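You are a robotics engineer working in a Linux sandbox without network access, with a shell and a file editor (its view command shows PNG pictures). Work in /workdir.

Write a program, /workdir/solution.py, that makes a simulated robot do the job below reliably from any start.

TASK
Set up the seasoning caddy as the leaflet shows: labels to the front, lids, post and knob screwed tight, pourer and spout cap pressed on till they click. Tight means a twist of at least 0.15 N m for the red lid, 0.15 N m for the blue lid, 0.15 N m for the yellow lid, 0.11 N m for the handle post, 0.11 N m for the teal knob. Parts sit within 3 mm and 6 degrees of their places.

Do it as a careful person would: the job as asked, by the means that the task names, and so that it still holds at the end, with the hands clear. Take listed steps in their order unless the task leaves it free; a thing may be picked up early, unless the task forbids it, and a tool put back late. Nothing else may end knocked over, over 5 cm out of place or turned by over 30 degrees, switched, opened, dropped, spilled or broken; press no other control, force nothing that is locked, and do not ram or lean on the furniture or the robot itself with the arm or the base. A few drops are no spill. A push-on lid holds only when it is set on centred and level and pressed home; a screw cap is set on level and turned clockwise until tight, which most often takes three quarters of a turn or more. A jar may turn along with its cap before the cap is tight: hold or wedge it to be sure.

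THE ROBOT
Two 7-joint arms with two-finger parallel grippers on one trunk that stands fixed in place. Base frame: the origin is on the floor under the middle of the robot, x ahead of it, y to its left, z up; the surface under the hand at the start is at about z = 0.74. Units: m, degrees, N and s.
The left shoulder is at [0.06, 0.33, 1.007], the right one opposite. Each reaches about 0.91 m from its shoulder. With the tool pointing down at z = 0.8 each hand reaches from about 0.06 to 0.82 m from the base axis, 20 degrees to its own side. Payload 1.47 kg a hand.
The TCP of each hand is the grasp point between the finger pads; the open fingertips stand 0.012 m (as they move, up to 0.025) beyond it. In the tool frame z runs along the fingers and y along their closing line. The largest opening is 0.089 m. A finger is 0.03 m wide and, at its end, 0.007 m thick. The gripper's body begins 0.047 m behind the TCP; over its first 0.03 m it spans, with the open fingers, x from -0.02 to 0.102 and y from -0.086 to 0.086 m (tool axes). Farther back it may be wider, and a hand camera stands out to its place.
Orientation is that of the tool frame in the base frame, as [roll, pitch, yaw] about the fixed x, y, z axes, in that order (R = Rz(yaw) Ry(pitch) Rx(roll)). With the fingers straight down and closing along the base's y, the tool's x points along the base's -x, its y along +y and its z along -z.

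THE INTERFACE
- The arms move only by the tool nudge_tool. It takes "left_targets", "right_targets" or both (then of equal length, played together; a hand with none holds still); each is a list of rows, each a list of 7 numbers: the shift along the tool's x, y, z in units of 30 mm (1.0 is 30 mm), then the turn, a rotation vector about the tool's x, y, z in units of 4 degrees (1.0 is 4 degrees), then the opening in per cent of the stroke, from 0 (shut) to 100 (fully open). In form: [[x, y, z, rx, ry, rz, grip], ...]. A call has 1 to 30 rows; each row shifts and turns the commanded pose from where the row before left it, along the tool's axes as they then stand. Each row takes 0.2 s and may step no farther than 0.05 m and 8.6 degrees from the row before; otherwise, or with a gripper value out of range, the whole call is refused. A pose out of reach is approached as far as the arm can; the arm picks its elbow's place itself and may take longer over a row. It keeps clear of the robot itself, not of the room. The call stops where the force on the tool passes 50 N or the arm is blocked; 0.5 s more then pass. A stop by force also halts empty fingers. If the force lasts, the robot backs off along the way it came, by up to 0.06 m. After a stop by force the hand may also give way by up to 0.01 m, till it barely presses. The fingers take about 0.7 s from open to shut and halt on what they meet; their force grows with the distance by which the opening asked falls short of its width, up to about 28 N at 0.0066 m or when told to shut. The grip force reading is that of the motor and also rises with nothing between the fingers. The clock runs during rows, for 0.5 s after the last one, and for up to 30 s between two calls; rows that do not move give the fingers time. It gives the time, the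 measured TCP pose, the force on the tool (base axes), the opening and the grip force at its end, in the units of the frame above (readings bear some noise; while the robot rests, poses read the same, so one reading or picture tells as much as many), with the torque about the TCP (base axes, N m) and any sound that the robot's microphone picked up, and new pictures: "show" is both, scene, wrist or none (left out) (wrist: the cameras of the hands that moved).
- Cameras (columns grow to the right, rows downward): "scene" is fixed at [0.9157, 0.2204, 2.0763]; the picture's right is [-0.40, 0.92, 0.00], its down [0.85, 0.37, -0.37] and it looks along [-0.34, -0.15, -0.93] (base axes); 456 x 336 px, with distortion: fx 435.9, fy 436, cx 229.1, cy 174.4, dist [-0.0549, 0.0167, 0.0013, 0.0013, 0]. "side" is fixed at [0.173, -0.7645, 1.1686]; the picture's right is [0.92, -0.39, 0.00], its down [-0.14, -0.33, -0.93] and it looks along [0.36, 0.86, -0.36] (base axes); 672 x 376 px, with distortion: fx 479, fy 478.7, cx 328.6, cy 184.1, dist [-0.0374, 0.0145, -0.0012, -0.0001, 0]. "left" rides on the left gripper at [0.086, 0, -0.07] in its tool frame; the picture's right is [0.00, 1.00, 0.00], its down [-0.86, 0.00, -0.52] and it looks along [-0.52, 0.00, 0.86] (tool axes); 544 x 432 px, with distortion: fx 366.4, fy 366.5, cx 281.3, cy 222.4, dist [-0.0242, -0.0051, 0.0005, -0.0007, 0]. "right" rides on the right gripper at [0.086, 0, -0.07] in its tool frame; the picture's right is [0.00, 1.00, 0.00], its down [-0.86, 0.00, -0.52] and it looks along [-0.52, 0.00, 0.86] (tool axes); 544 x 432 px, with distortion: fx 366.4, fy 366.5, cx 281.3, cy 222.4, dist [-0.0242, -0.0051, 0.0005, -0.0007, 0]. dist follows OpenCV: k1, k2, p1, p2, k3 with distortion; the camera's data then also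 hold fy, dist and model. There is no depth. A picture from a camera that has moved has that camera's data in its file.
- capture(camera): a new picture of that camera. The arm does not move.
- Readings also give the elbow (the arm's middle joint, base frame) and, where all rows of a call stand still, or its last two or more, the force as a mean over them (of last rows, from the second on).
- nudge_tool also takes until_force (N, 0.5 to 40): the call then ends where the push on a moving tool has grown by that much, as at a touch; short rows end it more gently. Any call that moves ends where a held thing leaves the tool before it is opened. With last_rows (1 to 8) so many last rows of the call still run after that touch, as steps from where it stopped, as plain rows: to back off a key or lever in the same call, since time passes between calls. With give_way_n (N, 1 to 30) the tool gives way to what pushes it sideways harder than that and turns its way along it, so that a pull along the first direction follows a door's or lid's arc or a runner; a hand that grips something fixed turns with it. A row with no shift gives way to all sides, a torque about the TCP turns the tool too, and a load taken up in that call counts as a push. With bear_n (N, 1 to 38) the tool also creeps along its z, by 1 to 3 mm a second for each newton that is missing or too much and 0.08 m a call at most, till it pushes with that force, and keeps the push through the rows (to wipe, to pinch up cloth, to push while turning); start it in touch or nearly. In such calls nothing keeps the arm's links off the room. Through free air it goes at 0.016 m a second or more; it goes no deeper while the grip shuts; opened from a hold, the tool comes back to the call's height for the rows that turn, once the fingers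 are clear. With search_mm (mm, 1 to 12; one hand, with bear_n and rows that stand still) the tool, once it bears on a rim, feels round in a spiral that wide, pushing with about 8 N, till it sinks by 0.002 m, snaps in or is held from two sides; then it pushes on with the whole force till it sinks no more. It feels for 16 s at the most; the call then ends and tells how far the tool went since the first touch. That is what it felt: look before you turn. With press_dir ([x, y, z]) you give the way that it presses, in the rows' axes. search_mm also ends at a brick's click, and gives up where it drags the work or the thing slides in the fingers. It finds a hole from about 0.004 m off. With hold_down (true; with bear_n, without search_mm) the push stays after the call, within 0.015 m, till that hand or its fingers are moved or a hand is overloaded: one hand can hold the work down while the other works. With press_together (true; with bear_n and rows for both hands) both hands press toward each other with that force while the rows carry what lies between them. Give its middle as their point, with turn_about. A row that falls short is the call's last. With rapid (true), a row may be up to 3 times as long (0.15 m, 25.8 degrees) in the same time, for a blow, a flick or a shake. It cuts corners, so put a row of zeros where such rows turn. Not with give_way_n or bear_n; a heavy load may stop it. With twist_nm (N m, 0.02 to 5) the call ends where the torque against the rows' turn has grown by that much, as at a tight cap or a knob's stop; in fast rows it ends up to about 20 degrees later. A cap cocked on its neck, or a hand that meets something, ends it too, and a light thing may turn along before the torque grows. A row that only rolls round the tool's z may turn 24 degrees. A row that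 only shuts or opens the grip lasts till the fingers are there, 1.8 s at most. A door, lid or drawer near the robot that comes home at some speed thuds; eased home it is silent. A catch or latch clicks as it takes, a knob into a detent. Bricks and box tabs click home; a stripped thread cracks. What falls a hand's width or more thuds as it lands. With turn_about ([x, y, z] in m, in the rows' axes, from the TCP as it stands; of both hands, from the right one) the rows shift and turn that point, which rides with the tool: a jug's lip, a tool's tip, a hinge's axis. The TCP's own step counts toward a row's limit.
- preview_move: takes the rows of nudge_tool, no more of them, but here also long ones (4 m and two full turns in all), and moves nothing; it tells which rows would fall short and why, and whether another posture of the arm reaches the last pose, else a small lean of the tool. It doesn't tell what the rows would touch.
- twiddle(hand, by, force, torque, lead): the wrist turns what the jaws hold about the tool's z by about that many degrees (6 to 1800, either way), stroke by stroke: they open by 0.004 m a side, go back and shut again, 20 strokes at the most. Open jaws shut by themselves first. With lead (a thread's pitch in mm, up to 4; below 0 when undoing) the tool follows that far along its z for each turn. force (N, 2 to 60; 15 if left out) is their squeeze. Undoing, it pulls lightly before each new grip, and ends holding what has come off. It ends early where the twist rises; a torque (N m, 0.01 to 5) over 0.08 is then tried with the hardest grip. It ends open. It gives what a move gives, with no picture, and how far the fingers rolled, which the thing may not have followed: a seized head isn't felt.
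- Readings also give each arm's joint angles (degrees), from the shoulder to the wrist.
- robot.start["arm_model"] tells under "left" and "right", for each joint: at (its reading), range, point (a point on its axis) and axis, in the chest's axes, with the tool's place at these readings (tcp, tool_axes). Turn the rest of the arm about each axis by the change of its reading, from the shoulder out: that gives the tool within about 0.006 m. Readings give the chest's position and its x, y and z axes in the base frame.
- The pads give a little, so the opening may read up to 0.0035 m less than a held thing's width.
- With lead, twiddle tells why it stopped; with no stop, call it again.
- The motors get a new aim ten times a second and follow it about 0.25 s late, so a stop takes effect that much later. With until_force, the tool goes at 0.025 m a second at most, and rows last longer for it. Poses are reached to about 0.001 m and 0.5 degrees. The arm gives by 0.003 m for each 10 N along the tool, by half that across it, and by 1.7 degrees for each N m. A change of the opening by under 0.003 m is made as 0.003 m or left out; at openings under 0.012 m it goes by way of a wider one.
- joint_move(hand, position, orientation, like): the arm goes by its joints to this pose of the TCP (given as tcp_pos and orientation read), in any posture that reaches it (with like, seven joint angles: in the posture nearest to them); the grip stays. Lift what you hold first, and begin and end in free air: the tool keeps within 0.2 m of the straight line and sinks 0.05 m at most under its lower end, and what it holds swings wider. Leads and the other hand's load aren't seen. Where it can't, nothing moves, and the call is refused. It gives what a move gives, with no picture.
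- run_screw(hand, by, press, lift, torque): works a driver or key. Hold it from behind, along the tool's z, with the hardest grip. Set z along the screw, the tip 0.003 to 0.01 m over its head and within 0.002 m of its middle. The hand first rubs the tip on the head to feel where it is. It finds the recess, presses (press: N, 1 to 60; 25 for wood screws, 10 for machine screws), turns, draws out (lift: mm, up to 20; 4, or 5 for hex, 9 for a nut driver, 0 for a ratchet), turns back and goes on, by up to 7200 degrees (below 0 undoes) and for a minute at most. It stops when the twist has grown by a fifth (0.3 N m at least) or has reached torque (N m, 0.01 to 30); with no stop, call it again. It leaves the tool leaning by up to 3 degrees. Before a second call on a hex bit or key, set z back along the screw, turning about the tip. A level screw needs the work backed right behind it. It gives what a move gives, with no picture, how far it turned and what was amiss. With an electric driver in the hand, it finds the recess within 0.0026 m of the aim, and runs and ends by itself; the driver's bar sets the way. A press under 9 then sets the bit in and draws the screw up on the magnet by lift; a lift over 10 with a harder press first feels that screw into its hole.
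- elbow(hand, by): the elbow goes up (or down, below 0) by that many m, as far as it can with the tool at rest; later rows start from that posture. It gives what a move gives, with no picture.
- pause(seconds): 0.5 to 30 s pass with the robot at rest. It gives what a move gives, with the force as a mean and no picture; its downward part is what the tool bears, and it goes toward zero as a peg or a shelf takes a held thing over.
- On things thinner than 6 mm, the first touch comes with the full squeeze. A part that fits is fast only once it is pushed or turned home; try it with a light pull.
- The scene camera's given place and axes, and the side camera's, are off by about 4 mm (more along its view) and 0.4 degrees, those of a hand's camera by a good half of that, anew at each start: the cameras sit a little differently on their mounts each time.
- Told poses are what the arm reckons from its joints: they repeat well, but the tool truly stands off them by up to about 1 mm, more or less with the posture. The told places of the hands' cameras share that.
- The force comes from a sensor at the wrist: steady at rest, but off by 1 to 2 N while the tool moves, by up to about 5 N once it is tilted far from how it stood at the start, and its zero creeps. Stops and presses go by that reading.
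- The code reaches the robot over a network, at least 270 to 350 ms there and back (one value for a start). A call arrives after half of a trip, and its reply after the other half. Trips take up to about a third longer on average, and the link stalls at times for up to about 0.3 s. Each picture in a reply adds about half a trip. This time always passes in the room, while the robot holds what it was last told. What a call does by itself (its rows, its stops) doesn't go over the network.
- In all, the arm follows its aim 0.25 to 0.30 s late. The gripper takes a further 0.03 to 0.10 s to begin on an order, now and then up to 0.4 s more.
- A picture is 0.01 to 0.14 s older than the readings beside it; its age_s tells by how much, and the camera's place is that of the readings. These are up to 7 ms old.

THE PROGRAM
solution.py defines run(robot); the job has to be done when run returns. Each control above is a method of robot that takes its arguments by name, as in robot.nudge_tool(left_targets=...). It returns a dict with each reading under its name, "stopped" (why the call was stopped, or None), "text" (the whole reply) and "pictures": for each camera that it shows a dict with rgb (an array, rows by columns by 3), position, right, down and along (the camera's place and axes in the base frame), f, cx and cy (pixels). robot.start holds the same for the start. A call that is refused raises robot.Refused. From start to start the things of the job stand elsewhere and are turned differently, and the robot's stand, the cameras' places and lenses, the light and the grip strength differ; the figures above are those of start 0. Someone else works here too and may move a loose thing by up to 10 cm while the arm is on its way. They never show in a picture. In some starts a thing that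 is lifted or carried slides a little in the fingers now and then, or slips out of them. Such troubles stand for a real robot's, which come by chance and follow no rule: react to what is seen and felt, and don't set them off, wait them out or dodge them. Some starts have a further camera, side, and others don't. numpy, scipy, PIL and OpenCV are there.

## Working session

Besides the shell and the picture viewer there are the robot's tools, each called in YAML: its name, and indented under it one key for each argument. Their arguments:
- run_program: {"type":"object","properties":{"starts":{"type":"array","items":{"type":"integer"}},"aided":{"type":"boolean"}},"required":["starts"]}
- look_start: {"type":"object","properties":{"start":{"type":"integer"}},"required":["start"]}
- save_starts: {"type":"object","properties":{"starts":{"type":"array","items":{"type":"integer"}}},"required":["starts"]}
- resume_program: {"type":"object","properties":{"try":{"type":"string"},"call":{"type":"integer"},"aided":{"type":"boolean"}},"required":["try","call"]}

Start 0 reads:
time: 0.0
left_tcp_pos: [0.4831, 0.0978, 1.0542]
left_orientation: [-180.0, -0.1, -179.9]
left_ft_force: [0.0, 0.0, 0.0]
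left_moment: [0.0, 0.0, 0.0]
left_opening: 0.0888
left_grasp_force: 0.0
left_joint angles: [23.0, 0.7, 5.8, 101.8, -0.1, 77.6, -151.1]
left_elbow: [0.109, 0.303, 1.299]
right_tcp_pos: [0.4165, -0.2018, 1.0429]
right_orientation: [-180.0, 0.1, 180.0]
right_ft_force: [0.0, 0.0, 0.0]
right_moment: [0.0, 0.0, 0.0]
right_opening: 0.0888
right_grasp_force: 0.2
right_joint angles: [80.7, -32.4, -47.8, 123.0, -23.7, 80.9, -138.3]
right_elbow: [0.0782, -0.462, 1.2731]
chest position: [-0.0001, 0.0, 1.0069]
chest axes: [[1.0, 0.0004, 0.0], [-0.0004, 1.0, 0.0], [0.0, 0.0, 1.0]]
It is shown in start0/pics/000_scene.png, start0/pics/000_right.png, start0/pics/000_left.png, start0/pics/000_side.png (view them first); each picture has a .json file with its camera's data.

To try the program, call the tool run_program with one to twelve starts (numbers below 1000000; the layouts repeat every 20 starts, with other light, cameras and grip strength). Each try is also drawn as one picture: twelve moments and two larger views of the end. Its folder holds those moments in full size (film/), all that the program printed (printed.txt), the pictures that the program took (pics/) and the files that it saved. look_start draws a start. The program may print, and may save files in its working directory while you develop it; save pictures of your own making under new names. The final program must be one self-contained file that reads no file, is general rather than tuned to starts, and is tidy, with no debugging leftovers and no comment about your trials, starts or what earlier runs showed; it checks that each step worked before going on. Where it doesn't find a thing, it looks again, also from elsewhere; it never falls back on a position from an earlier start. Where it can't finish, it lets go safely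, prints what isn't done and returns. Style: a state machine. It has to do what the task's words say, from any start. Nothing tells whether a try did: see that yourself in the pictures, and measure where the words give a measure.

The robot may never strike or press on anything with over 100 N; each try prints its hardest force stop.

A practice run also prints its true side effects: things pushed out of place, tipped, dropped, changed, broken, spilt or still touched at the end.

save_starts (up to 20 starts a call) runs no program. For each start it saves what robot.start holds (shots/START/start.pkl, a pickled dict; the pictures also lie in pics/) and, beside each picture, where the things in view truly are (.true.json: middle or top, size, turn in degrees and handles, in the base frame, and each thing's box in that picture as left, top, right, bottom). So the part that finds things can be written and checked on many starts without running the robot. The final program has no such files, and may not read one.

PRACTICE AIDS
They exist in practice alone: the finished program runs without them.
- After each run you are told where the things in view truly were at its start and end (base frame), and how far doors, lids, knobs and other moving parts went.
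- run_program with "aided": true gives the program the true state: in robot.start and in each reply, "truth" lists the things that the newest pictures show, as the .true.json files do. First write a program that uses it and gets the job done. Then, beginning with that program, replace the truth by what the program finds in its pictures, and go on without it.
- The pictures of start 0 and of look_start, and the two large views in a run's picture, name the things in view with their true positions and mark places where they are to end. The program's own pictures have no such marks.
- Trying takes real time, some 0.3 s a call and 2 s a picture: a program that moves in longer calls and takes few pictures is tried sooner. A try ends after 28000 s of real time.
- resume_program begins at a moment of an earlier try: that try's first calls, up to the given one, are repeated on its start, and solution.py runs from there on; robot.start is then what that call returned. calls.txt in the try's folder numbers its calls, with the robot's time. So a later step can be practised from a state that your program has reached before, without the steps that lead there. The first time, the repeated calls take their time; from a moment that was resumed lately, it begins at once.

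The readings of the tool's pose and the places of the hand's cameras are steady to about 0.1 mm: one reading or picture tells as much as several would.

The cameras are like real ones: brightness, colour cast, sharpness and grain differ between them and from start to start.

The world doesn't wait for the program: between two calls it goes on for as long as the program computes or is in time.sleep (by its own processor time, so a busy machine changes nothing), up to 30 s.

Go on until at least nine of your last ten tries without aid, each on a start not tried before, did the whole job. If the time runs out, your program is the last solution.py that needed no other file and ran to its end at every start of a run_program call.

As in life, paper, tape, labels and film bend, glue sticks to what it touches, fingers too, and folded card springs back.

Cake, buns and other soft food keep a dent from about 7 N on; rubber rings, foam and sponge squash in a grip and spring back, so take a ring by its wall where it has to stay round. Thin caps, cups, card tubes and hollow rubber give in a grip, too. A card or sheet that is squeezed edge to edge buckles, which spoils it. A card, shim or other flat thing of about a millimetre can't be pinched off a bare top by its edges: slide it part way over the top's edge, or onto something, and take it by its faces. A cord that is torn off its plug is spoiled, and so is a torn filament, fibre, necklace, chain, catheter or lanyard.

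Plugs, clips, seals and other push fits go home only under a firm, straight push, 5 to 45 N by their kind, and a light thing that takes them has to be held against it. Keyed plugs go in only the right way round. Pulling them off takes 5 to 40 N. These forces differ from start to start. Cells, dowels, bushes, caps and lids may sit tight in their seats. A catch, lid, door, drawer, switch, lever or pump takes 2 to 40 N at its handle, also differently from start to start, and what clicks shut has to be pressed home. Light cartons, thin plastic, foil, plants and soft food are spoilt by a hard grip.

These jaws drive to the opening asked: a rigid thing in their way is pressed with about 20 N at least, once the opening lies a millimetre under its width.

```bash
cd /workdir; ls -laR . | head -50; cat start0/pics/*.json; python3 -c "import cv2, numpy, scipy, sys; print(cv2.__version__, numpy.__version__, scipy.__version__, sys.version)"; nproc; free -g
```

```text
.:
total 16
drwxr-xr-x  4 agent agent 4096 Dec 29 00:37 .
drwxr-xr-x 22 root  root  4096 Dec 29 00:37 ..
drwxr-xr-x  2 agent agent 4096 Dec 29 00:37 pics
drwxr-xr-x  3 agent agent 4096 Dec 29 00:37 start0

./pics:
total 8
drwxr-xr-x 2 agent agent 4096 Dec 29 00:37 .
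drwxr-xr-x 4 agent agent 4096 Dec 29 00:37 ..

./start0:
total 12
drwxr-xr-x 3 agent agent 4096 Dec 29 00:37 .
drwxr-xr-x 4 agent agent 4096 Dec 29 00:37 ..
drwxr-xr-x 2 agent agent 4096 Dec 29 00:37 pics

./start0/pics:
total 1408
drwxr-xr-x 2 agent agent   4096 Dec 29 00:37 .
drwxr-xr-x 3 agent agent   4096 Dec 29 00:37 ..
-rw-r--r-- 1 agent agent    272 Jan  1  1970 000_left.json
-rw-r--r-- 1 agent agent 360798 Jan  1  1970 000_left.png
-rw-r--r-- 1 agent agent    274 Jan  1  1970 000_right.json
-rw-r--r-- 1 agent agent 365548 Jan  1  1970 000_right.png
-rw-r--r-- 1 agent agent    275 Jan  1  1970 000_scene.json
-rw-r--r-- 1 agent agent 261384 Jan  1  1970 000_scene.png
-rw-r--r-- 1 agent agent    275 Jan  1  1970 000_side.json
-rw-r--r-- 1 agent agent 417838 Jan  1  1970 000_side.png
{"position": [0.3976, 0.097, 1.1244], "right": [-0.001, 1.0, -0.0007], "down": [0.8567, 0.0012, 0.5158], "along": [0.5158, -0.0, -0.8567], "f": 366.4, "cx": 281.3, "cy": 222.4, "fy": 366.5, "dist": [-0.0242, -0.0051, 0.0005, -0.0007, 0], "model": "radial", "age_s": 0.055}{"position": [0.3319, -0.2018, 1.1131], "right": [0.0006, 1.0, -0.0012], "down": [0.8558, 0.0, 0.5173], "along": [0.5173, -0.0013, -0.8558], "f": 366.4, "cx": 281.3, "cy": 222.4, "fy": 366.5, "dist": [-0.0242, -0.0051, 0.0005, -0.0007, 0], "model": "radial", "age_s": 0.043}{"position": [0.9157, 0.2204, 2.0763], "right": [-0.4024, 0.9155, 0.0], "down": [0.8512, 0.3742, -0.368], "along": [-0.3369, -0.1481, -0.9298], "f": 435.9, "cx": 229.1, "cy": 174.4, "fy": 436.0, "dist": [-0.0549, 0.0167, 0.0013, 0.0013, 0], "model": "radial", "age_s": 0.029}{"position": [0.173, -0.7645, 1.1686], "right": [0.921, -0.3897, 0.0], "down": [-0.139, -0.3286, -0.9342], "along": [0.364, 0.8603, -0.3568], "f": 479.0, "cx": 328.6, "cy": 184.1, "fy":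 478.7, "dist": [-0.0374, 0.0145, -0.0012, -0.0001, 0], "model": "radial", "age_s": 0.041}4.12.0 2.3.5 1.16.1 3.13.15 (main, Aug  5 2026, 12:25:43) [GCC 15.3.0]
2
               total        used        free      shared  buff/cache   available
Mem:               3           0           3           0           0           3
Swap:              0           0           0
```

View /workdir/start0/pics/000_scene.png

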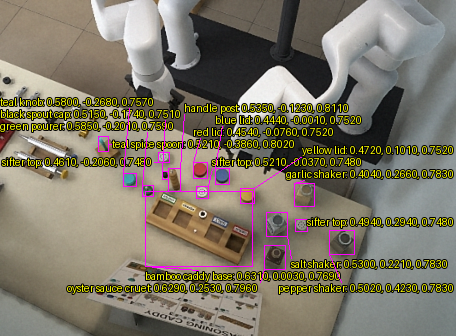

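View /workdir/start0/pics/000_right.png

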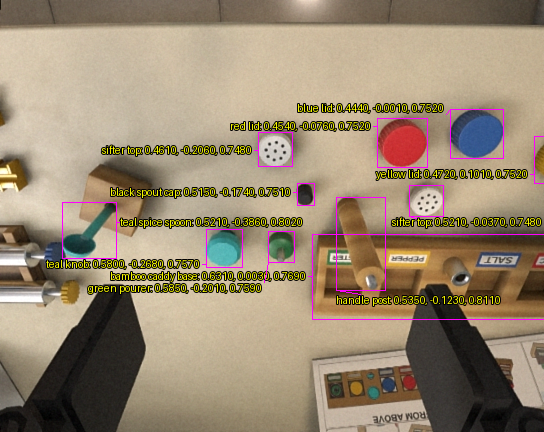

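View /workdir/start0/pics/000_left.png

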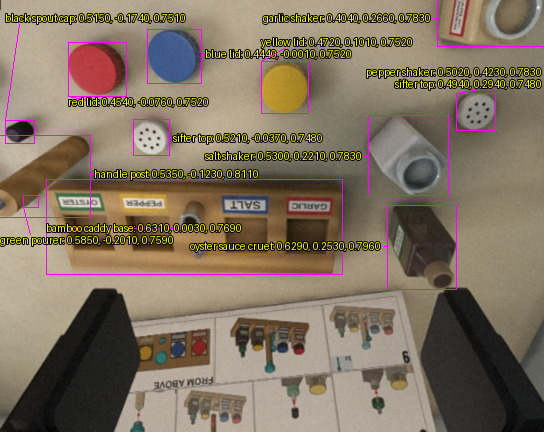

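View /workdir/start0/pics/000_side.png

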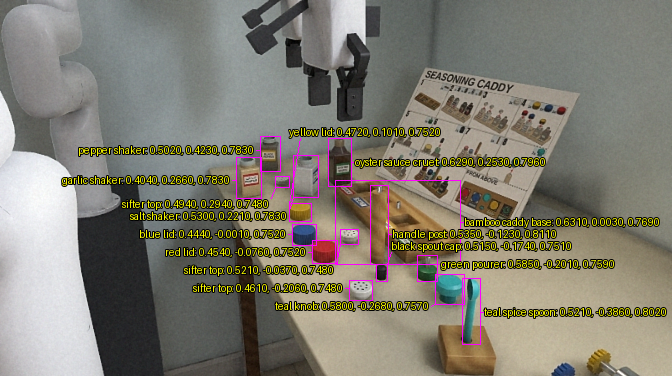

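save_starts:
  starts: [0,1,2,3,4,5,6,7,8,9,10,11,12,13,14,15,16,17,18,19]

```text
shots/0: start.pkl, pics/000_scene.true.json, pics/000_right.true.json, pics/000_left.true.json, pics/000_side.true.json
shots/1: start.pkl, pics/000_scene.true.json, pics/000_right.true.json, pics/000_left.true.json, pics/000_side.true.json
shots/2: start.pkl, pics/000_scene.true.json, pics/000_right.true.json, pics/000_left.true.json, pics/000_side.true.json
shots/3: start.pkl, pics/000_scene.true.json, pics/000_right.true.json, pics/000_left.true.json, pics/000_side.true.json
shots/4: start.pkl, pics/000_scene.true.json, pics/000_right.true.json, pics/000_left.true.json, pics/000_side.true.json
shots/5: start.pkl, pics/000_scene.true.json, pics/000_right.true.json, pics/000_left.true.json, pics/000_side.true.json
shots/6: start.pkl, pics/000_scene.true.json, pics/000_right.true.json, pics/000_left.true.json, pics/000_side.true.json
shots/7: start.pkl, pics/000_scene.true.json, pics/000_right.true.json, pics/000_left.true.json, pics/000_side.true.json
shots/8: start.pkl, pics/000_scene.true.json, pics/000_right.true.json, pics/000_left.true.json, pics/000_side.true.json
shots/9: start.pkl, pics/000_scene.true.json, pics/000_right.true.json, pics/000_left.true.json, pics/000_side.true.json
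shots/10: start.pkl, pics/000_scene.true.json, pics/000_right.true.json, pics/000_left.true.json, pics/000_side.true.json
shots/11: start.pkl, pics/000_scene.true.json, pics/000_right.true.json, pics/000_left.true.json, pics/000_side.true.json
shots/12: start.pkl, pics/000_scene.true.json, pics/000_right.true.json, pics/000_left.true.json, pics/000_side.true.json
shots/13: start.pkl, pics/000_scene.true.json, pics/000_right.true.json, pics/000_left.true.json, pics/000_side.true.json
shots/14: start.pkl, pics/000_scene.true.json, pics/000_right.true.json, pics/000_left.true.json, pics/000_side.true.json
shots/15: start.pkl, pics/000_scene.true.json, pics/000_right.true.json, pics/000_left.true.json, pics/000_side.true.json
shots/16: start.pkl, pics/000_scene.true.json, pics/000_right.true.json, pics/000_left.true.json, pics/000_side.true.json
shots/17: start.pkl, pics/000_scene.true.json, pics/000_right.true.json, pics/000_left.true.json, pics/000_side.true.json
shots/18: start.pkl, pics/000_scene.true.json, pics/000_right.true.json, pics/000_left.true.json, pics/000_side.true.json
shots/19: start.pkl, pics/000_scene.true.json, pics/000_right.true.json, pics/000_left.true.json, pics/000_side.true.json
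```

```bash
cd /workdir; ls shots/0 shots/0/pics; cat shots/0/pics/000_scene.true.json; echo; python3 -c "
import pickle
s=pickle.load(open('shots/0/start.pkl','rb'))
for k,v in s.items():
    if k=='pictures':
        for c,p in v.items(): print(c,{a:(b if a!='rgb' else b.shape) for a,b in p.items()})
    else: print(k,v)
"
```

```text
shots/0:
pics
start.pkl

shots/0/pics:
000_left.json
000_left.png
000_left.true.json
000_right.json
000_right.png
000_right.true.json
000_scene.json
000_scene.png
000_scene.true.json
000_side.json
000_side.png
000_side.true.json
{"time_s": 0.0, "things": [{"name": "bamboo caddy base", "centre": [0.631, 0.003, 0.769], "size": [0.32, 0.11, 0.058], "yaw": -91.0, "tilt": 0, "foot_top_z": [0.74, 0.798], "box": [145, 191, 252, 266]}, {"name": "garlic shaker", "centre": [0.404, 0.266, 0.783], "size": [0.046, 0.046, 0.086], "yaw": 2.0, "tilt": 0, "foot_top_z": [0.74, 0.826], "box": [294, 183, 314, 206]}, {"name": "sifter top", "centre": [0.494, 0.294, 0.748], "size": [0.035, 0.035, 0.017], "yaw": -67.0, "tilt": 0, "foot_top_z": [0.74, 0.757], "box": [295, 219, 307, 231]}, {"name": "salt shaker", "centre": [0.53, 0.221, 0.783], "size": [0.046, 0.046, 0.086], "yaw": 51.0, "tilt": 0, "foot_top_z": [0.74, 0.826], "box": [266, 212, 287, 236]}, {"name": "sifter top", "centre": [0.521, -0.037, 0.748], "size": [0.035, 0.035, 0.017], "yaw": 5.0, "tilt": 0, "foot_top_z": [0.74, 0.757], "box": [196, 186, 208, 198]}, {"name": "pepper shaker", "centre": [0.502, 0.423, 0.783], "size": [0.046, 0.046, 0.086], "yaw": -24.0, "tilt": 0, "foot_top_z": [0.74, 0.826], "box": [329, 230, 354, 254]}, {"name": "sifter top", "centre": [0.461, -0.206, 0.748], "size": [0.035, 0.035, 0.017], "yaw": -143.0, "tilt": 0, "foot_top_z": [0.74, 0.757], "box": [158, 152, 169, 162]},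 {"name": "oyster sauce cruet", "centre": [0.629, 0.253, 0.796], "size": [0.046, 0.046, 0.112], "yaw": -1.0, "tilt": 0, "foot_top_z": [0.74, 0.852], "box": [264, 245, 285, 269]}, {"name": "teal spice spoon", "centre": [0.521, -0.386, 0.802], "size": [0.028, 0.012, 0.114], "yaw": -115.0, "tilt": 0, "foot_top_z": [0.745, 0.858], "box": [98, 136, 108, 151]}, {"name": "red lid", "centre": [0.454, -0.076, 0.752], "size": [0.044, 0.044, 0.023], "yaw": -128.0, "tilt": 0, "foot_top_z": [0.74, 0.763], "box": [193, 162, 207, 178]}, {"name": "blue lid", "centre": [0.444, -0.001, 0.752], "size": [0.044, 0.044, 0.023], "yaw": -115.0, "tilt": 0, "foot_top_z": [0.74, 0.763], "box": [215, 168, 229, 184]}, {"name": "yellow lid", "centre": [0.472, 0.101, 0.752], "size": [0.044, 0.044, 0.023], "yaw": 63.0, "tilt": 0, "foot_top_z": [0.74, 0.763], "box": [240, 188, 254, 203]}, {"name": "green pourer", "centre": [0.585, -0.201, 0.759], "size": [0.032, 0.032, 0.038], "yaw": 55.0, "tilt": 0, "foot_top_z": [0.74, 0.778], "box": [142, 185, 153, 196]}, {"name": "black spout cap", "centre": [0.515, -0.174, 0.751], "size": [0.018, 0.018, 0.022], "yaw": -69.0, "tilt": 0, "foot_top_z": [0.74, 0.762], "box": [162, 171, 168, 179]}, {"name": "handle post", "centre": [0.535, -0.123, 0.811], "size": [0.025, 0.025, 0.142], "yaw": -72.0, "tilt": 0, "foot_top_z": [0.74, 0.882], "box": [168, 168, 180, 191]}, {"name": "teal knob", "centre": [0.58, -0.268, 0.757], "size": [0.041, 0.041, 0.034], "yaw": 10.0, "tilt": 0, "foot_top_z": [0.74, 0.774], "box": [123, 173, 136, 186]}]}
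stopped None
text time: 0.0
left_tcp_pos: [0.4831, 0.0978, 1.0542]
left_orientation: [-180.0, -0.1, -179.9]
left_ft_force: [0.0, 0.0, 0.0]
left_moment: [0.0, 0.0, 0.0]
left_opening: 0.0888
left_grasp_force: 0.0
left_joint angles: [23.0, 0.7, 5.8, 101.8, -0.1, 77.6, -151.1]
left_elbow: [0.109, 0.303, 1.299]
right_tcp_pos: [0.4165, -0.2018, 1.0429]
right_orientation: [-180.0, 0.1, 180.0]
right_ft_force: [0.0, 0.0, 0.0]
right_moment: [0.0, 0.0, 0.0]
right_opening: 0.0888
right_grasp_force: 0.2
right_joint angles: [80.7, -32.4, -47.8, 123.0, -23.7, 80.9, -138.3]
right_elbow: [0.0782, -0.462, 1.2731]
chest position: [-0.0001, 0.0, 1.0069]
chest axes: [[1.0, 0.0004, 0.0], [-0.0004, 1.0, 0.0], [0.0, 0.0, 1.0]]
time 0.0
left_tcp_pos [0.4831, 0.0978, 1.0542]
left_orientation [-180.0, -0.1, -179.9]
left_ft_force [0.0, 0.0, 0.0]
left_moment [0.0, 0.0, 0.0]
left_opening 0.0888
left_grasp_force 0.0
left_joint angles [23.0, 0.7, 5.8, 101.8, -0.1, 77.6, -151.1]
left_elbow [0.109, 0.303, 1.299]
right_tcp_pos [0.4165, -0.2018, 1.0429]
right_orientation [-180.0, 0.1, 180.0]
right_ft_force [0.0, 0.0, 0.0]
right_moment [0.0, 0.0, 0.0]
right_opening 0.0888
right_grasp_force 0.2
right_joint angles [80.7, -32.4, -47.8, 123.0, -23.7, 80.9, -138.3]
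right_elbow [0.0782, -0.462, 1.2731]
chest position [-0.0001, 0.0, 1.0069]
chest axes [[1.0, 0.0004, 0.0], [-0.0004, 1.0, 0.0], [0.0, 0.0, 1.0]]
scene {'position': array([0.9157, 0.2204, 2.0763]), 'right': array([-0.4024,  0.9155,  0.    ]), 'down': array([ 0.8512,  0.3742, -0.368 ]), 'along': array([-0.3369, -0.1481, -0.9298]), 'f': 435.9, 'cx': 229.1, 'cy': 174.4, 'fy': 436.0, 'dist': array([-0.0549,  0.0167,  0.0013,  0.0013,  0.    ]), 'model': 'radial', 'age_s': 0.029, 'rgb': (336, 456, 3)}
right {'position': array([ 0.3319, -0.2018,  1.1131]), 'right': array([ 6.0e-04,  1.0e+00, -1.2e-03]), 'down': array([0.8558, 0.    , 0.5173]), 'along': array([ 0.5173, -0.0013, -0.8558]), 'f': 366.4, 'cx': 281.3, 'cy': 222.4, 'fy': 366.5, 'dist': array([-0.0242, -0.0051,  0.0005, -0.0007,  0.    ]), 'model': 'radial', 'age_s': 0.043, 'rgb': (432, 544, 3)}
left {'position': array([0.3976, 0.097 , 1.1244]), 'right': array([-1.e-03,  1.e+00, -7.e-04]), 'down': array([0.8567, 0.0012, 0.5158]), 'along': array([ 0.5158, -0.    , -0.8567]), 'f': 366.4, 'cx': 281.3, 'cy': 222.4, 'fy': 366.5, 'dist': array([-0.0242, -0.0051,  0.0005, -0.0007,  0.    ]), 'model': 'radial', 'age_s': 0.055, 'rgb': (432, 544, 3)}
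side {'position': array([ 0.173 , -0.7645,  1.1686]), 'right': array([ 0.921 , -0.3897,  0.    ]), 'down': array([-0.139 , -0.3286, -0.9342]), 'along': array([ 0.364 ,  0.8603, -0.3568]), 'f': 479.0, 'cx': 328.6, 'cy': 184.1, 'fy': 478.7, 'dist': array([-0.0374,  0.0145, -0.0012, -0.0001,  0.    ]), 'model': 'radial', 'age_s': 0.041, 'rgb': (376, 672, 3)}
arm_model {'left': {'at': [23.0, 0.66, 5.83, 101.79, -0.05, 77.61, -151.09], 'range': [[-175.0, 175.0], [-116.0, 118.0], [-175.0, 175.0], [-3.0, 181.0], [-175.0, 175.0], [-95.0, 178.0], [-175.0, 175.0]], 'point': [[0.06, 0.33, 0.0], [0.06, 0.33, 0.0], [0.0631, 0.3287, 0.293], [0.1091, 0.3034, 0.2924], [0.4167, 0.134, 0.2943], [0.4167, 0.134, 0.2943], [0.4832, 0.0974, 0.1972]], 'axis': [[0.0, 0.0, -1.0], [0.3908, 0.9205, 0.0], [-0.0106, 0.0045, -0.9999], [0.4822, 0.876, -0.0012], [-0.8553, 0.4711, 0.2155], [0.4824, 0.876, -0.0002], [0.0009, -0.0002, 1.0]], 'slides': [False, False, False, False, False, False, False], 'tcp': [0.4831, 0.0974, 0.0474], 'tool_axes': [[-1.0, -0.0013, 0.0009], [-0.0013, 1.0, 0.0002], [-0.0009, 0.0002, -1.0]]}, 'right': {'at': [80.67, -32.39, -47.76, 122.96, -23.72, 80.92, -138.29], 'range': [[-175.0, 175.0], [-116.0, 118.0], [-175.0, 175.0], [-3.0, 181.0], [-175.0, 175.0], [-95.0, 178.0], [-175.0, 175.0]], 'point': [[0.06, -0.33, 0.0], [0.06, -0.33, 0.0], [0.0346, -0.4849, 0.2474], [0.0777, -0.4618, 0.2663], [0.3593, -0.2526, 0.2826], [0.3593, -0.2526, 0.2826], [0.4162, -0.202, 0.1856]], 'axis': [[0.0, 0.0, 1.0], [-0.9868, 0.1621, 0.0], [-0.0868, -0.5285, 0.8445], [-0.5621, 0.7259, 0.3965], [0.7374, 0.6569, -0.1573], [-0.6653, 0.7466, -0.0009], [0.0009, -0.0003, -1.0]], 'slides': [False, False, False, False, False, False, False], 'tcp': [0.4163, -0.2021, 0.0358], 'tool_axes': [[-1.0, 0.0001, -0.0009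], [0.0001, 1.0, -0.0003], [0.0009, -0.0003, -1.0]]}}
```

```bash
cd /workdir; cat > tab.py <<'E'
import json,glob,pickle
for i in range(20):
    s=pickle.load(open(f'shots/{i}/start.pkl','rb'))
    print('==',i,list(s['pictures']),s['left_tcp_pos'],s['left_orientation'],s['right_tcp_pos'],s['right_orientation'],s['chest position'],s['pictures']['scene']['position'])
    d={}
    for f in glob.glob(f'shots/{i}/pics/*.true.json'):
        for t in json.load(open(f))['things']:
            d[(t['name'],tuple(t['centre']))]=t
    print('  '+'; '.join(f"{k[0].split()[0] if k[0].split()[0] not in('teal',) else k[0].split()[-1]} {t['centre'][0]:.2f},{t['centre'][1]:.2f}"+(f" y{t['yaw']:.0f}" if any(w in k[0] for w in('shaker','cruet','caddy','spoon')) else '')+(f" T{t['tilt']}" if t['tilt'] else '') for k,t in sorted(d.items())))
E
python3 tab.py
```

```text
== 0 ['scene', 'right', 'left', 'side'] [0.4831, 0.0978, 1.0542] [-180.0, -0.1, -179.9] [0.4165, -0.2018, 1.0429] [-180.0, 0.1, 180.0] [-0.0001, 0.0, 1.0069] [0.9157 0.2204 2.0763]
  bamboo 0.63,0.00 y-91; black 0.52,-0.17; blue 0.44,-0.00; garlic 0.40,0.27 y2; green 0.58,-0.20; handle 0.54,-0.12; oyster 0.63,0.25 y-1; pepper 0.50,0.42 y-24; red 0.45,-0.08; salt 0.53,0.22 y51; sifter 0.46,-0.21; sifter 0.49,0.29; sifter 0.52,-0.04; knob 0.58,-0.27; spoon 0.52,-0.39 y-115; yellow 0.47,0.10
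== 1 ['scene', 'right', 'left', 'side'] [0.4552, 0.0841, 1.0093] [180.0, 0.0, -180.0] [0.4108, -0.2132, 1.0583] [-180.0, 0.1, 180.0] [-0.0001, 0.0001, 1.0071] [ 0.2542 -0.0352  1.767 ]
  bamboo 0.50,0.05 y93; black 0.40,-0.10; blue 0.33,0.01; garlic 0.31,0.16 y80; green 0.41,-0.15; handle 0.60,-0.22; oyster 0.33,0.36 y159; pepper 0.39,0.15 y-106; red 0.46,-0.21; salt 0.41,0.35 y-154; sifter 0.30,-0.24; sifter 0.61,0.13; sifter 0.65,0.26; knob 0.36,-0.23; spoon 0.32,-0.32 y-71; yellow 0.34,0.08
== 2 ['scene', 'right', 'left', 'side'] [0.4159, 0.2034, 1.0362] [-180.0, 0.0, -180.0] [0.4242, -0.1842, 1.0675] [-180.0, 0.0, -180.0] [0.0, 0.0002, 1.0071] [0.1253 0.0975 2.0797]
  bamboo 0.66,-0.04 y-91; black 0.55,-0.07 T90; blue 0.49,0.01; garlic 0.62,0.20 y-138; green 0.52,-0.15; handle 0.63,-0.28; oyster 0.73,0.33 y48; pepper 0.45,0.39 y156; red 0.41,-0.04; salt 0.52,0.30 y-62; sifter 0.35,-0.04; sifter 0.54,0.12; sifter 0.55,-0.01; knob 0.45,-0.23; spoon 0.48,-0.31 y-95; yellow 0.47,0.12
== 3 ['scene', 'right', 'left', 'side'] [0.4133, 0.2077, 1.0639] [180.0, 0.1, 179.9] [0.4461, -0.1215, 1.0387] [180.0, 0.0, -180.0] [-0.0001, -0.0001, 1.007] [-0.0325  0.007   1.4913]
  bamboo 0.53,0.06 y-83; black 0.45,-0.20; blue 0.30,0.10; garlic 0.32,0.42 y-124; green 0.41,-0.03; handle 0.54,-0.14; oyster 0.53,0.39 y-81; pepper 0.37,0.33 y119; red 0.30,-0.01; salt 0.41,0.13 y-93; sifter 0.35,-0.16; sifter 0.46,0.27; sifter 0.59,0.27; knob 0.54,-0.26; spoon 0.30,-0.30 y-83; yellow 0.30,0.19
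== 4 ['scene', 'right', 'left', 'side'] [0.4957, 0.2962, 1.0123] [-180.0, 0.1, -179.9] [0.4297, -0.1723, 1.0486] [-180.0, 0.1, -180.0] [0.0, -0.0, 1.0072] [0.1938 0.0745 1.7472]
  bamboo 0.61,0.13 y91; black 0.35,-0.12; blue 0.43,0.06; garlic 0.44,0.35 y-12; green 0.50,-0.08; handle 0.65,-0.15; oyster 0.39,0.22 y-33; pepper 0.56,0.37 y17; red 0.44,-0.09; salt 0.65,0.41 y82; sifter 0.48,-0.01; sifter 0.50,0.09; sifter 0.54,-0.15; knob 0.41,-0.18; spoon 0.50,-0.27 y-115; yellow 0.39,0.14
== 5 ['scene', 'right', 'left', 'side'] [0.3926, 0.2449, 1.0955] [-180.0, 0.0, 180.0] [0.4491, -0.112, 1.0275] [-180.0, 0.0, 180.0] [0.0, -0.0001, 1.007] [0.4981 0.239  2.1404]
  bamboo 0.59,0.13 y-90; black 0.43,-0.03; blue 0.40,0.10; garlic 0.45,0.47 y11; green 0.52,-0.09; handle 0.69,-0.01; oyster 0.40,0.32 y77; pepper 0.69,0.08 y161; red 0.43,0.03; salt 0.59,0.43 y20; sifter 0.49,0.28; sifter 0.67,0.44; sifter 0.68,-0.07; knob 0.41,-0.11; spoon 0.49,-0.26 y-82; yellow 0.44,0.21
== 6 ['scene', 'right', 'left', 'side'] [0.4298, 0.1716, 1.0119] [180.0, 0.0, -180.0] [0.4363, -0.156, 1.0641] [180.0, 0.1, 179.9] [0.0001, -0.0001, 1.007] [0.7819 0.1958 1.7367]
  bamboo 0.64,0.05 y-87; black 0.41,-0.15; blue 0.43,0.02; garlic 0.48,0.13 y5; green 0.50,-0.20; handle 0.68,-0.25; oyster 0.70,0.38 y26; pepper 0.46,0.23 y3; red 0.45,-0.06; salt 0.52,0.29 y-177; sifter 0.37,0.21; sifter 0.53,-0.07; sifter 0.70,0.28; knob 0.58,-0.22; spoon 0.56,-0.35 y-76; yellow 0.40,0.12
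== 7 ['scene', 'right', 'left', 'side'] [0.4402, 0.1418, 1.0647] [179.8, -0.1, -180.0] [0.4079, -0.219, 1.0556] [180.0, 0.0, -180.0] [-0.0, 0.0, 1.007] [ 0.1202 -0.0334  1.8318]
  bamboo 0.59,-0.01 y-100; black 0.44,-0.05; blue 0.40,0.04; garlic 0.35,0.39 y156; green 0.43,-0.15; handle 0.57,-0.24; oyster 0.51,0.25 y89; pepper 0.40,0.24 y-179; red 0.37,-0.06; salt 0.44,0.44 y-166; sifter 0.34,-0.20; sifter 0.36,-0.38; sifter 0.47,0.07; knob 0.46,-0.26; spoon 0.36,-0.30 y-77; yellow 0.37,0.15
== 8 ['scene', 'right', 'left', 'side'] [0.4774, 0.2028, 0.9892] [180.0, 0.1, -180.0] [0.4319, -0.1667, 1.0051] [-180.0, 0.0, -180.0] [-0.0001, -0.0001, 1.0072] [ 0.1711 -0.16    1.7674]
  bamboo 0.48,0.09 y-98; black 0.38,-0.21; blue 0.27,0.02; garlic 0.33,0.46 y-110; green 0.35,-0.13; handle 0.54,-0.22; oyster 0.50,0.32 y18; pepper 0.38,0.38 y163; red 0.34,0.11; salt 0.52,0.47 y122; sifter 0.33,-0.02; sifter 0.46,-0.19; sifter 0.52,-0.28; knob 0.30,-0.20; spoon 0.32,-0.31 y-120; yellow 0.35,0.19
== 9 ['scene', 'right', 'left', 'side'] [0.3967, 0.2387, 1.0524] [-179.8, 0.0, -179.9] [0.4468, -0.1206, 0.991] [180.0, 0.0, 180.0] [-0.0001, 0.0, 1.0072] [0.0568 0.0625 1.783 ]
  bamboo 0.48,0.08 y-78; black 0.29,-0.11 T90; blue 0.26,0.04; garlic 0.26,0.34 y-12; green 0.36,-0.05; handle 0.51,-0.19; oyster 0.36,0.33 y164; pepper 0.28,0.26 y-141; red 0.27,-0.03; salt 0.53,0.48 y68; sifter 0.24,0.44; sifter 0.26,-0.20; sifter 0.34,0.06; knob 0.35,-0.17; spoon 0.34,-0.28 y-75; yellow 0.33,0.18
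== 10 ['scene', 'right', 'left', 'side'] [0.4399, 0.1429, 1.056] [-180.0, 0.0, 180.0] [0.4056, -0.2228, 1.0305] [180.0, 0.0, -180.0] [-0.0, -0.0, 1.007] [ 0.1061 -0.2118  1.7508]
  bamboo 0.47,0.09 y81; black 0.28,-0.13; blue 0.29,0.06; garlic 0.58,0.38 y-30; green 0.34,-0.07; handle 0.54,-0.16; oyster 0.29,0.39 y-174; pepper 0.33,0.22 y-82; red 0.27,-0.08; salt 0.25,0.23 y56; sifter 0.45,-0.16; sifter 0.47,0.33; sifter 0.63,-0.18; knob 0.44,-0.25; spoon 0.29,-0.30 y-111; yellow 0.25,0.16
== 11 ['scene', 'right', 'left', 'side'] [0.4266, 0.1794, 1.0171] [180.0, 0.0, 180.0] [0.4223, -0.1906, 1.0308] [179.9, 0.2, 179.9] [0.0001, -0.0001, 1.0071] [ 0.1086 -0.1212  1.7653]
  bamboo 0.50,0.02 y-104; black 0.26,-0.09 T90; blue 0.31,0.07; garlic 0.47,0.40 y-143; green 0.34,-0.11; handle 0.56,-0.20; oyster 0.33,0.44 y-83; pepper 0.29,0.32 y42; red 0.29,-0.01; salt 0.40,0.24 y-14; sifter 0.23,0.11; sifter 0.26,0.42; sifter 0.47,0.27; knob 0.47,-0.22; spoon 0.36,-0.34 y-74; yellow 0.31,0.15
== 12 ['scene', 'right', 'left', 'side'] [0.3706, 0.2779, 1.0926] [179.9, 0.0, -179.9] [0.3819, -0.0861, 1.068] [180.0, 0.0, -179.9] [-0.0001, -0.0, 1.0069] [0.6699 0.1949 1.78  ]
  bamboo 0.52,0.03 y-82; black 0.34,-0.12 T90; blue 0.30,0.03; garlic 0.44,0.51 y-111; green 0.39,-0.08; handle 0.58,-0.22; oyster 0.50,0.43 y101; pepper 0.57,0.32 y-160; red 0.40,-0.01; salt 0.39,0.38 y20; sifter 0.28,-0.22; sifter 0.33,0.49; sifter 0.47,0.30; knob 0.38,-0.18; spoon 0.41,-0.28 y-85; yellow 0.38,0.12
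== 13 ['scene', 'right', 'left', 'side'] [0.3883, 0.2521, 1.0952] [-179.9, 0.0, -179.9] [0.4809, -0.1102, 1.0199] [179.9, 0.0, 179.9] [-0.0001, -0.0, 1.0069] [ 0.0544 -0.0102  1.7818]
  bamboo 0.47,0.09 y-84; black 0.26,-0.16; blue 0.27,0.06; garlic 0.25,0.30 y108; green 0.33,-0.08; handle 0.53,-0.23; oyster 0.31,0.39 y-33; pepper 0.35,0.47 y15; red 0.25,-0.03; salt 0.52,0.46 y-12; sifter 0.32,0.27; sifter 0.34,0.01; sifter 0.35,-0.14; knob 0.44,-0.18; spoon 0.36,-0.30 y-123; yellow 0.31,0.17
== 14 ['scene', 'right', 'left', 'side'] [0.404, 0.2251, 1.0543] [-179.9, 0.1, -180.0] [0.3653, -0.1416, 1.0864] [179.9, 0.0, 180.0] [0.0, 0.0, 1.0071] [0.0609 0.2572 2.1309]
  bamboo 0.49,0.02 y-103; black 0.24,-0.08 T90; blue 0.25,0.04; garlic 0.28,0.49 y47; green 0.35,-0.09; handle 0.52,-0.23; oyster 0.27,0.30 y-155; pepper 0.36,0.29 y-104; red 0.34,0.06; salt 0.45,0.36 y-20; sifter 0.32,-0.02; sifter 0.33,0.13; sifter 0.43,0.23; knob 0.33,-0.16; spoon 0.37,-0.31 y-73; yellow 0.26,0.21
== 15 ['scene', 'right', 'left', 'side'] [0.4301, 0.1713, 1.0001] [-180.0, 0.0, -180.0] [0.5246, -0.2117, 0.9878] [-180.0, 0.0, -179.9] [0.0001, 0.0002, 1.0069] [0.1202 0.2564 2.123 ]
  bamboo 0.54,0.05 y-94; black 0.33,-0.03; blue 0.41,0.10; garlic 0.56,0.31 y-168; green 0.40,-0.11; handle 0.51,-0.24; oyster 0.59,0.42 y21; pepper 0.48,0.33 y91; red 0.33,-0.09; salt 0.41,0.26 y160; sifter 0.33,0.14; sifter 0.42,0.43; sifter 0.51,-0.18; knob 0.31,-0.23; spoon 0.47,-0.34 y-72; yellow 0.32,0.03
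== 16 ['scene', 'right', 'left', 'side'] [0.4141, 0.2065, 1.079] [-179.9, -0.1, -180.0] [0.5332, -0.2534, 0.99] [-179.8, 0.0, -179.9] [-0.0, 0.0, 1.007] [ 0.1249 -0.0762  1.7782]
  bamboo 0.49,-0.03 y80; black 0.40,-0.26; blue 0.33,0.13; garlic 0.56,0.36 y30; green 0.34,-0.11; handle 0.47,-0.25; oyster 0.53,0.24 y175; pepper 0.43,0.37 y-142; red 0.34,-0.02; salt 0.25,0.23 y108; sifter 0.37,0.06; sifter 0.40,0.29; sifter 0.41,0.20; knob 0.31,-0.22; spoon 0.39,-0.35 y-129; yellow 0.27,0.06
== 17 ['scene', 'right', 'left', 'side'] [0.4488, 0.11, 1.0129] [180.0, -0.1, -179.9] [0.4207, -0.1924, 1.0616] [-180.0, 0.1, -180.0] [0.0, 0.0, 1.0069] [0.7293 0.225  1.8134]
  bamboo 0.65,0.01 y-80; black 0.46,-0.10 T90; blue 0.43,-0.01; garlic 0.45,0.19 y-31; green 0.52,-0.13; handle 0.56,-0.20; oyster 0.58,0.26 y30; pepper 0.43,0.36 y-134; red 0.51,-0.02; salt 0.41,0.45 y-28; sifter 0.41,-0.19; sifter 0.50,0.10; sifter 0.63,-0.35; knob 0.48,-0.27; spoon 0.44,-0.36 y-128; yellow 0.44,0.10
== 18 ['scene', 'right', 'left', 'side'] [0.5506, 0.3338, 1.0301] [-180.0, 0.1, 180.0] [0.3859, -0.0688, 1.0626] [-180.0, 0.0, -180.0] [0.0001, 0.0, 1.0068] [0.2968 0.1935 1.8169]
  bamboo 0.59,0.17 y-71; black 0.39,-0.10 T90; blue 0.38,0.14; garlic 0.43,0.31 y74; green 0.45,-0.05; handle 0.61,-0.06; oyster 0.68,0.44 y52; pepper 0.48,0.42 y177; red 0.34,0.03; salt 0.44,0.49 y-3; sifter 0.44,0.08; sifter 0.46,-0.23; sifter 0.54,-0.17; knob 0.53,-0.05; spoon 0.36,-0.25 y-98; yellow 0.39,0.21
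== 19 ['scene', 'right', 'left', 'side'] [0.435, 0.244, 1.0371] [-179.9, 0.1, 179.9] [0.4419, -0.1374, 1.0606] [180.0, 0.0, -179.9] [-0.0002, -0.0, 1.0069] [-0.1071 -0.115   2.1271]
  bamboo 0.49,0.09 y89; black 0.33,0.04; blue 0.30,0.12; garlic 0.29,0.27 y85; green 0.37,-0.07; handle 0.43,-0.18; oyster 0.41,0.31 y-58; pepper 0.53,0.34 y-84; red 0.28,0.05; salt 0.23,0.34 y-58; sifter 0.33,0.36; sifter 0.36,0.21; sifter 0.38,-0.01; knob 0.27,-0.11; spoon 0.39,-0.29 y-67; yellow 0.28,0.20
```

```bash
cd /workdir; python3 -c "
import pickle,cv2,numpy as np
ims=[]
for i in range(20):
    s=pickle.load(open(f'shots/{i}/start.pkl','rb'))
    im=s['pictures']['scene']['rgb'][:,:,::-1].copy()
    cv2.putText(im,str(i),(5,20),0,0.7,(0,0,255),2)
    ims.append(im)
for k in range(2):
    a=ims[k*10:k*10+10]+[ims[0]*0]*2
    cv2.imwrite(f'/tmp/m{k}.png',np.vstack([np.hstack(a[r*4:r*4+4]) for r in range(3)]))
"
```

```text
(no output)
```

View /tmp/m0.png

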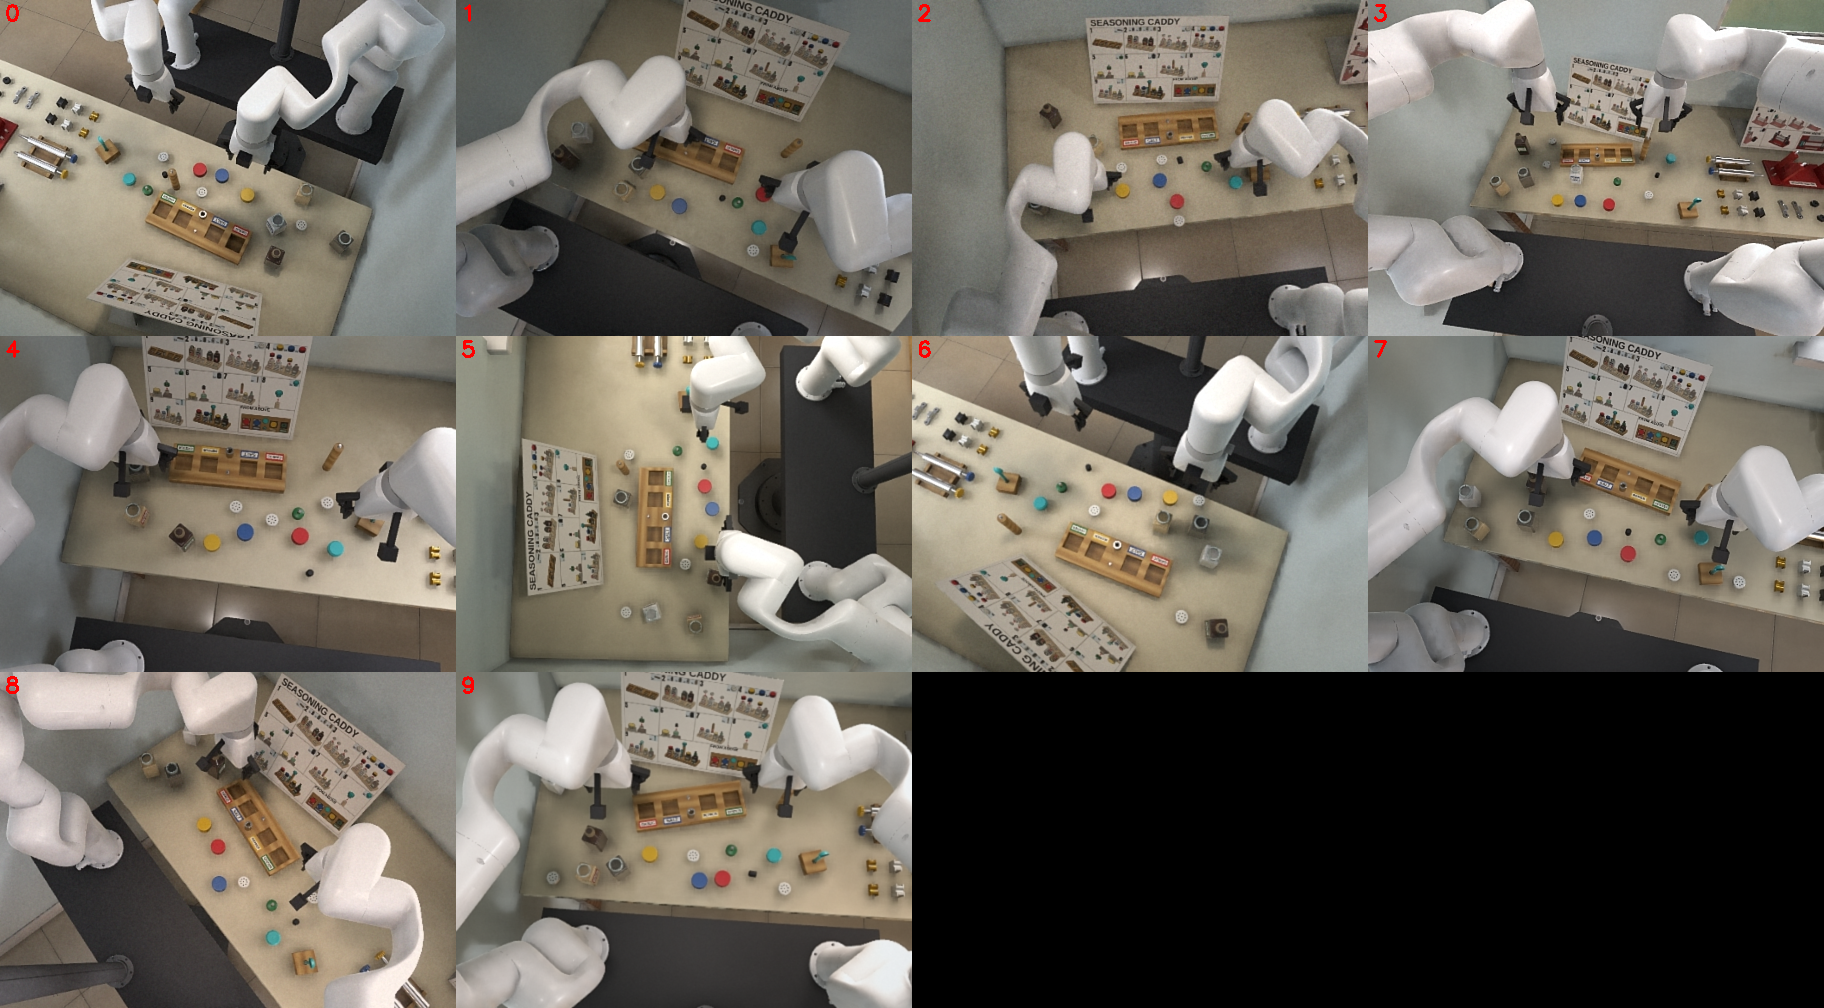

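```bash
mkdir -p /workdir/dev; cd /workdir; cat > dev/base0.py <<'E'
import numpy as np, cv2, pickle, math
from scipy.spatial.transform import Rotation as Rot
def Rof(o): return Rot.from_euler('xyz',o,degrees=True).as_matrix()
def down(yaw=0,pitch=0):
    # yaw 0: camera on the robot side
    return Rot.from_euler('z',yaw,degrees=True).as_matrix()@Rot.from_euler('y',-pitch,degrees=True).as_matrix()@np.diag([-1.,1,-1])
class B:
    def __init__(s,robot):
        s.r=robot; s.st=robot.start; s.g={h:s.st[h+'_opening']/0.089*100 for h in('left','right')}; s.n=0
        for h in s.g: s.g[h]=min(100,s.g[h])
    def pose(s,h): return np.array(s.st[h+'_tcp_pos']),Rof(s.st[h+'_orientation'])
    def rows(s,h,p,R,step=0.04,ang=8,g=None):
        p0,R0=s.pose(h); p=np.array(p,float)
        if R is None: R=R0
        rv=Rot.from_matrix(R0.T@R).as_rotvec()
        n=max(1,int(np.ceil(np.linalg.norm(p-p0)/step)),int(np.ceil(np.degrees(np.linalg.norm(rv))/ang)))
        out=[];Rc=R0
        if g is not None: s.g[h]=g
        for i in range(n):
            d=Rc.T@(p-p0)/n
            out.append([*map(float,d/0.03),*map(float,np.degrees(rv)/n/4),float(s.g[h])])
            Rc=Rc@Rot.from_rotvec(rv/n).as_matrix()
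        return out
    def go(s,h,p,R=None,step=0.04,ang=8,g=None,**k):
        rows=s.rows(h,p,R,step,ang,g)
        for i in range(0,len(rows),30):
            s.st=s.r.nudge_tool(**{h+'_targets':rows[i:i+30]},**k)
            if s.st['stopped']: print('STOP',s.st['stopped']);break
        return s.st
    def grip(s,h,g):
        s.g[h]=g; s.st=s.r.nudge_tool(**{h+'_targets':[[0,0,0,0,0,0,g]]}); return s.st
    def cap(s,h,name):
        r=s.r.capture(camera=h); pic=r['pictures'][h]
        cv2.imwrite(f'{name}.png',pic['rgb'][:,:,::-1]); pickle.dump((pic,r.get('truth')),open(f'{name}.pkl','wb')); return r
    def look(s,h,target,dist,yaw=0,pitch=0,name=None):
        R=down(yaw,pitch); along=R@np.array([-0.516,0,0.857])
        p=np.array(target)-along*dist-R@np.array([0.086,0,-0.07])
        s.go(h,p,R)
        print(name,'aim',p.round(3),'at',s.st[h+'_tcp_pos'],s.st[h+'_orientation'],s.st[h+'_joint angles'])
        if name: return s.cap(h,name)
E
cat dev/base0.py > solution.py; cat >> solution.py <<'E'
def run(robot):
    b=B(robot)
    b.go('right',[0.35,-0.35,1.05],down())
    print(b.st['text'])
    r=b.look('left',[0.83,0.0,0.84],0.36,0,25,'leaf0')
    print({k:v for k,v in r.items() if k not in('pictures','truth')})
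    for i,(y,z,x) in enumerate([(0.08,0.88,0.85),(-0.08,0.88,0.85),(-0.08,0.80,0.79),(0.08,0.80,0.79)]):
        b.look('left',[x,y,z],0.22,0,22,f'leaf{i+1}')
E
```

```text
(no output)
```

run_program:
  starts: [0]
  aided: true

```text
start 0: the program ran to its end; ended at 15 s after 11 calls; force stops 0; side effects: none; picture: runs/002_start0/film.png
truly, at the start (base frame, m): bamboo caddy base middle [0.631, 0.003, 0.769], turned -91.0 degrees; garlic shaker middle [0.404, 0.266, 0.783], turned 2.0 degrees; sifter top middle [0.494, 0.294, 0.748], turned -67.0 degrees; salt shaker middle [0.53, 0.221, 0.783], turned 51.0 degrees; sifter top middle [0.521, -0.037, 0.748], turned 5.0 degrees; pepper shaker middle [0.502, 0.423, 0.783], turned -24.0 degrees; sifter top middle [0.461, -0.206, 0.748], turned -143.0 degrees; oyster sauce cruet middle [0.629, 0.253, 0.796], turned -1.0 degrees; teal spice spoon middle [0.521, -0.386, 0.802], turned -115.0 degrees; red lid middle [0.454, -0.076, 0.752], turned -128.0 degrees; blue lid middle [0.444, -0.001, 0.752], turned -115.0 degrees; yellow lid middle [0.472, 0.101, 0.752], turned 63.0 degrees; green pourer middle [0.585, -0.201, 0.759], turned 55.0 degrees; black spout cap middle [0.515, -0.174, 0.751], turned -69.0 degrees; handle post middle [0.535, -0.123, 0.811], turned -72.0 degrees; teal knob middle [0.58, -0.268, 0.757], turned 10.0 degrees
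truly, at the end (base frame, m): bamboo caddy base middle [0.631, 0.003, 0.769], turned -91.0 degrees; garlic shaker middle [0.404, 0.266, 0.783], turned 2.0 degrees; sifter top middle [0.494, 0.294, 0.748], turned -67.0 degrees; salt shaker middle [0.53, 0.221, 0.783], turned 51.0 degrees; sifter top middle [0.521, -0.037, 0.748], turned 5.0 degrees; pepper shaker middle [0.502, 0.423, 0.783], turned -24.0 degrees; sifter top middle [0.461, -0.206, 0.748], turned -143.0 degrees; oyster sauce cruet middle [0.629, 0.253, 0.796], turned -1.0 degrees; teal spice spoon middle [0.521, -0.386, 0.802], turned -115.0 degrees; red lid middle [0.454, -0.076, 0.752], turned -128.0 degrees; blue lid middle [0.444, -0.001, 0.752], turned -115.0 degrees; yellow lid middle [0.472, 0.101, 0.752], turned 63.0 degrees; green pourer middle [0.585, -0.201, 0.759], turned 55.0 degrees; black spout cap middle [0.515, -0.174, 0.751], turned -69.0 degrees; handle post middle [0.535, -0.123, 0.811], turned -72.0 degrees; teal knob middle [0.58, -0.268, 0.757], turned 10.0 degrees
time: 1.9
left_tcp_pos: [0.4831, 0.0978, 1.0542]
left_orientation: [-180.0, -0.1, -179.9]
left_ft_force: [-0.2, -0.1, -0.1]
left_moment: [0.02, -0.04, 0.0]
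left_opening: 0.0888
left_grasp_force: 0.0
left_joint angles: [23.0, 0.6, 5.8, 101.8, -0.1, 77.6, -151.1]
left_elbow: [0.109, 0.303, 1.299]
right_tcp_pos: [0.3496, -0.3499, 1.0497]
right_orientation: [-180.0, 0.1, 180.0]
right_ft_force: [0.2, 0.5, -0.1]
right_moment: [-0.06, 0.04, 0.01]
right_opening: 0.0888
right_grasp_force: 0.0
right_joint angles: [62.3, -57.4, -40.3, 133.4, -33.2, 95.4, -145.9]
right_elbow: [-0.0149, -0.5448, 1.1991]
right joints allow a turn about the tool's z of: [360.0, -80.0]
chest position: [-0.0001, 0.0, 1.0069]
chest axes: [[1.0, -0.0001, 0.0], [0.0001, 1.0, 0.0], [0.0, 0.0, 1.0]]
leaf0 aim [0.639 0.    1.014] at [0.6378, -0.0007, 1.0135] [-179.8, 24.9, -179.9] [28.6, 22.2, 5.9, 87.9, -20.4, 50.6, -135.9]
{'stopped': None, 'text': 'taken', 'taken': ''}
leaf1 aim [0.78 0.08 0.98] at [0.7815, 0.0799, 0.9823] [179.7, 22.3, 179.7] [18.2, 48.8, 6.4, 50.2, -14.9, 61.0, -153.8]
leaf2 aim [ 0.78 -0.08  0.98] at [0.7798, 0.0293, 0.9801] [-179.9, 22.0, -179.9] [24.8, 65.6, 3.2, 20.1, -12.6, 74.5, -153.1]
leaf3 aim [ 0.72 -0.08  0.9 ] at [0.7212, -0.079, 0.9] [179.7, 22.0, 179.9] [34.2, 58.8, 1.8, 44.9, -16.5, 59.0, -138.8]
leaf4 aim [0.72 0.08 0.9 ] at [0.7184, 0.0789, 0.8982] [-179.8, 22.3, 179.9] [19.5, 36.0, 4.0, 85.2, -16.6, 39.1, -146.7]
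```

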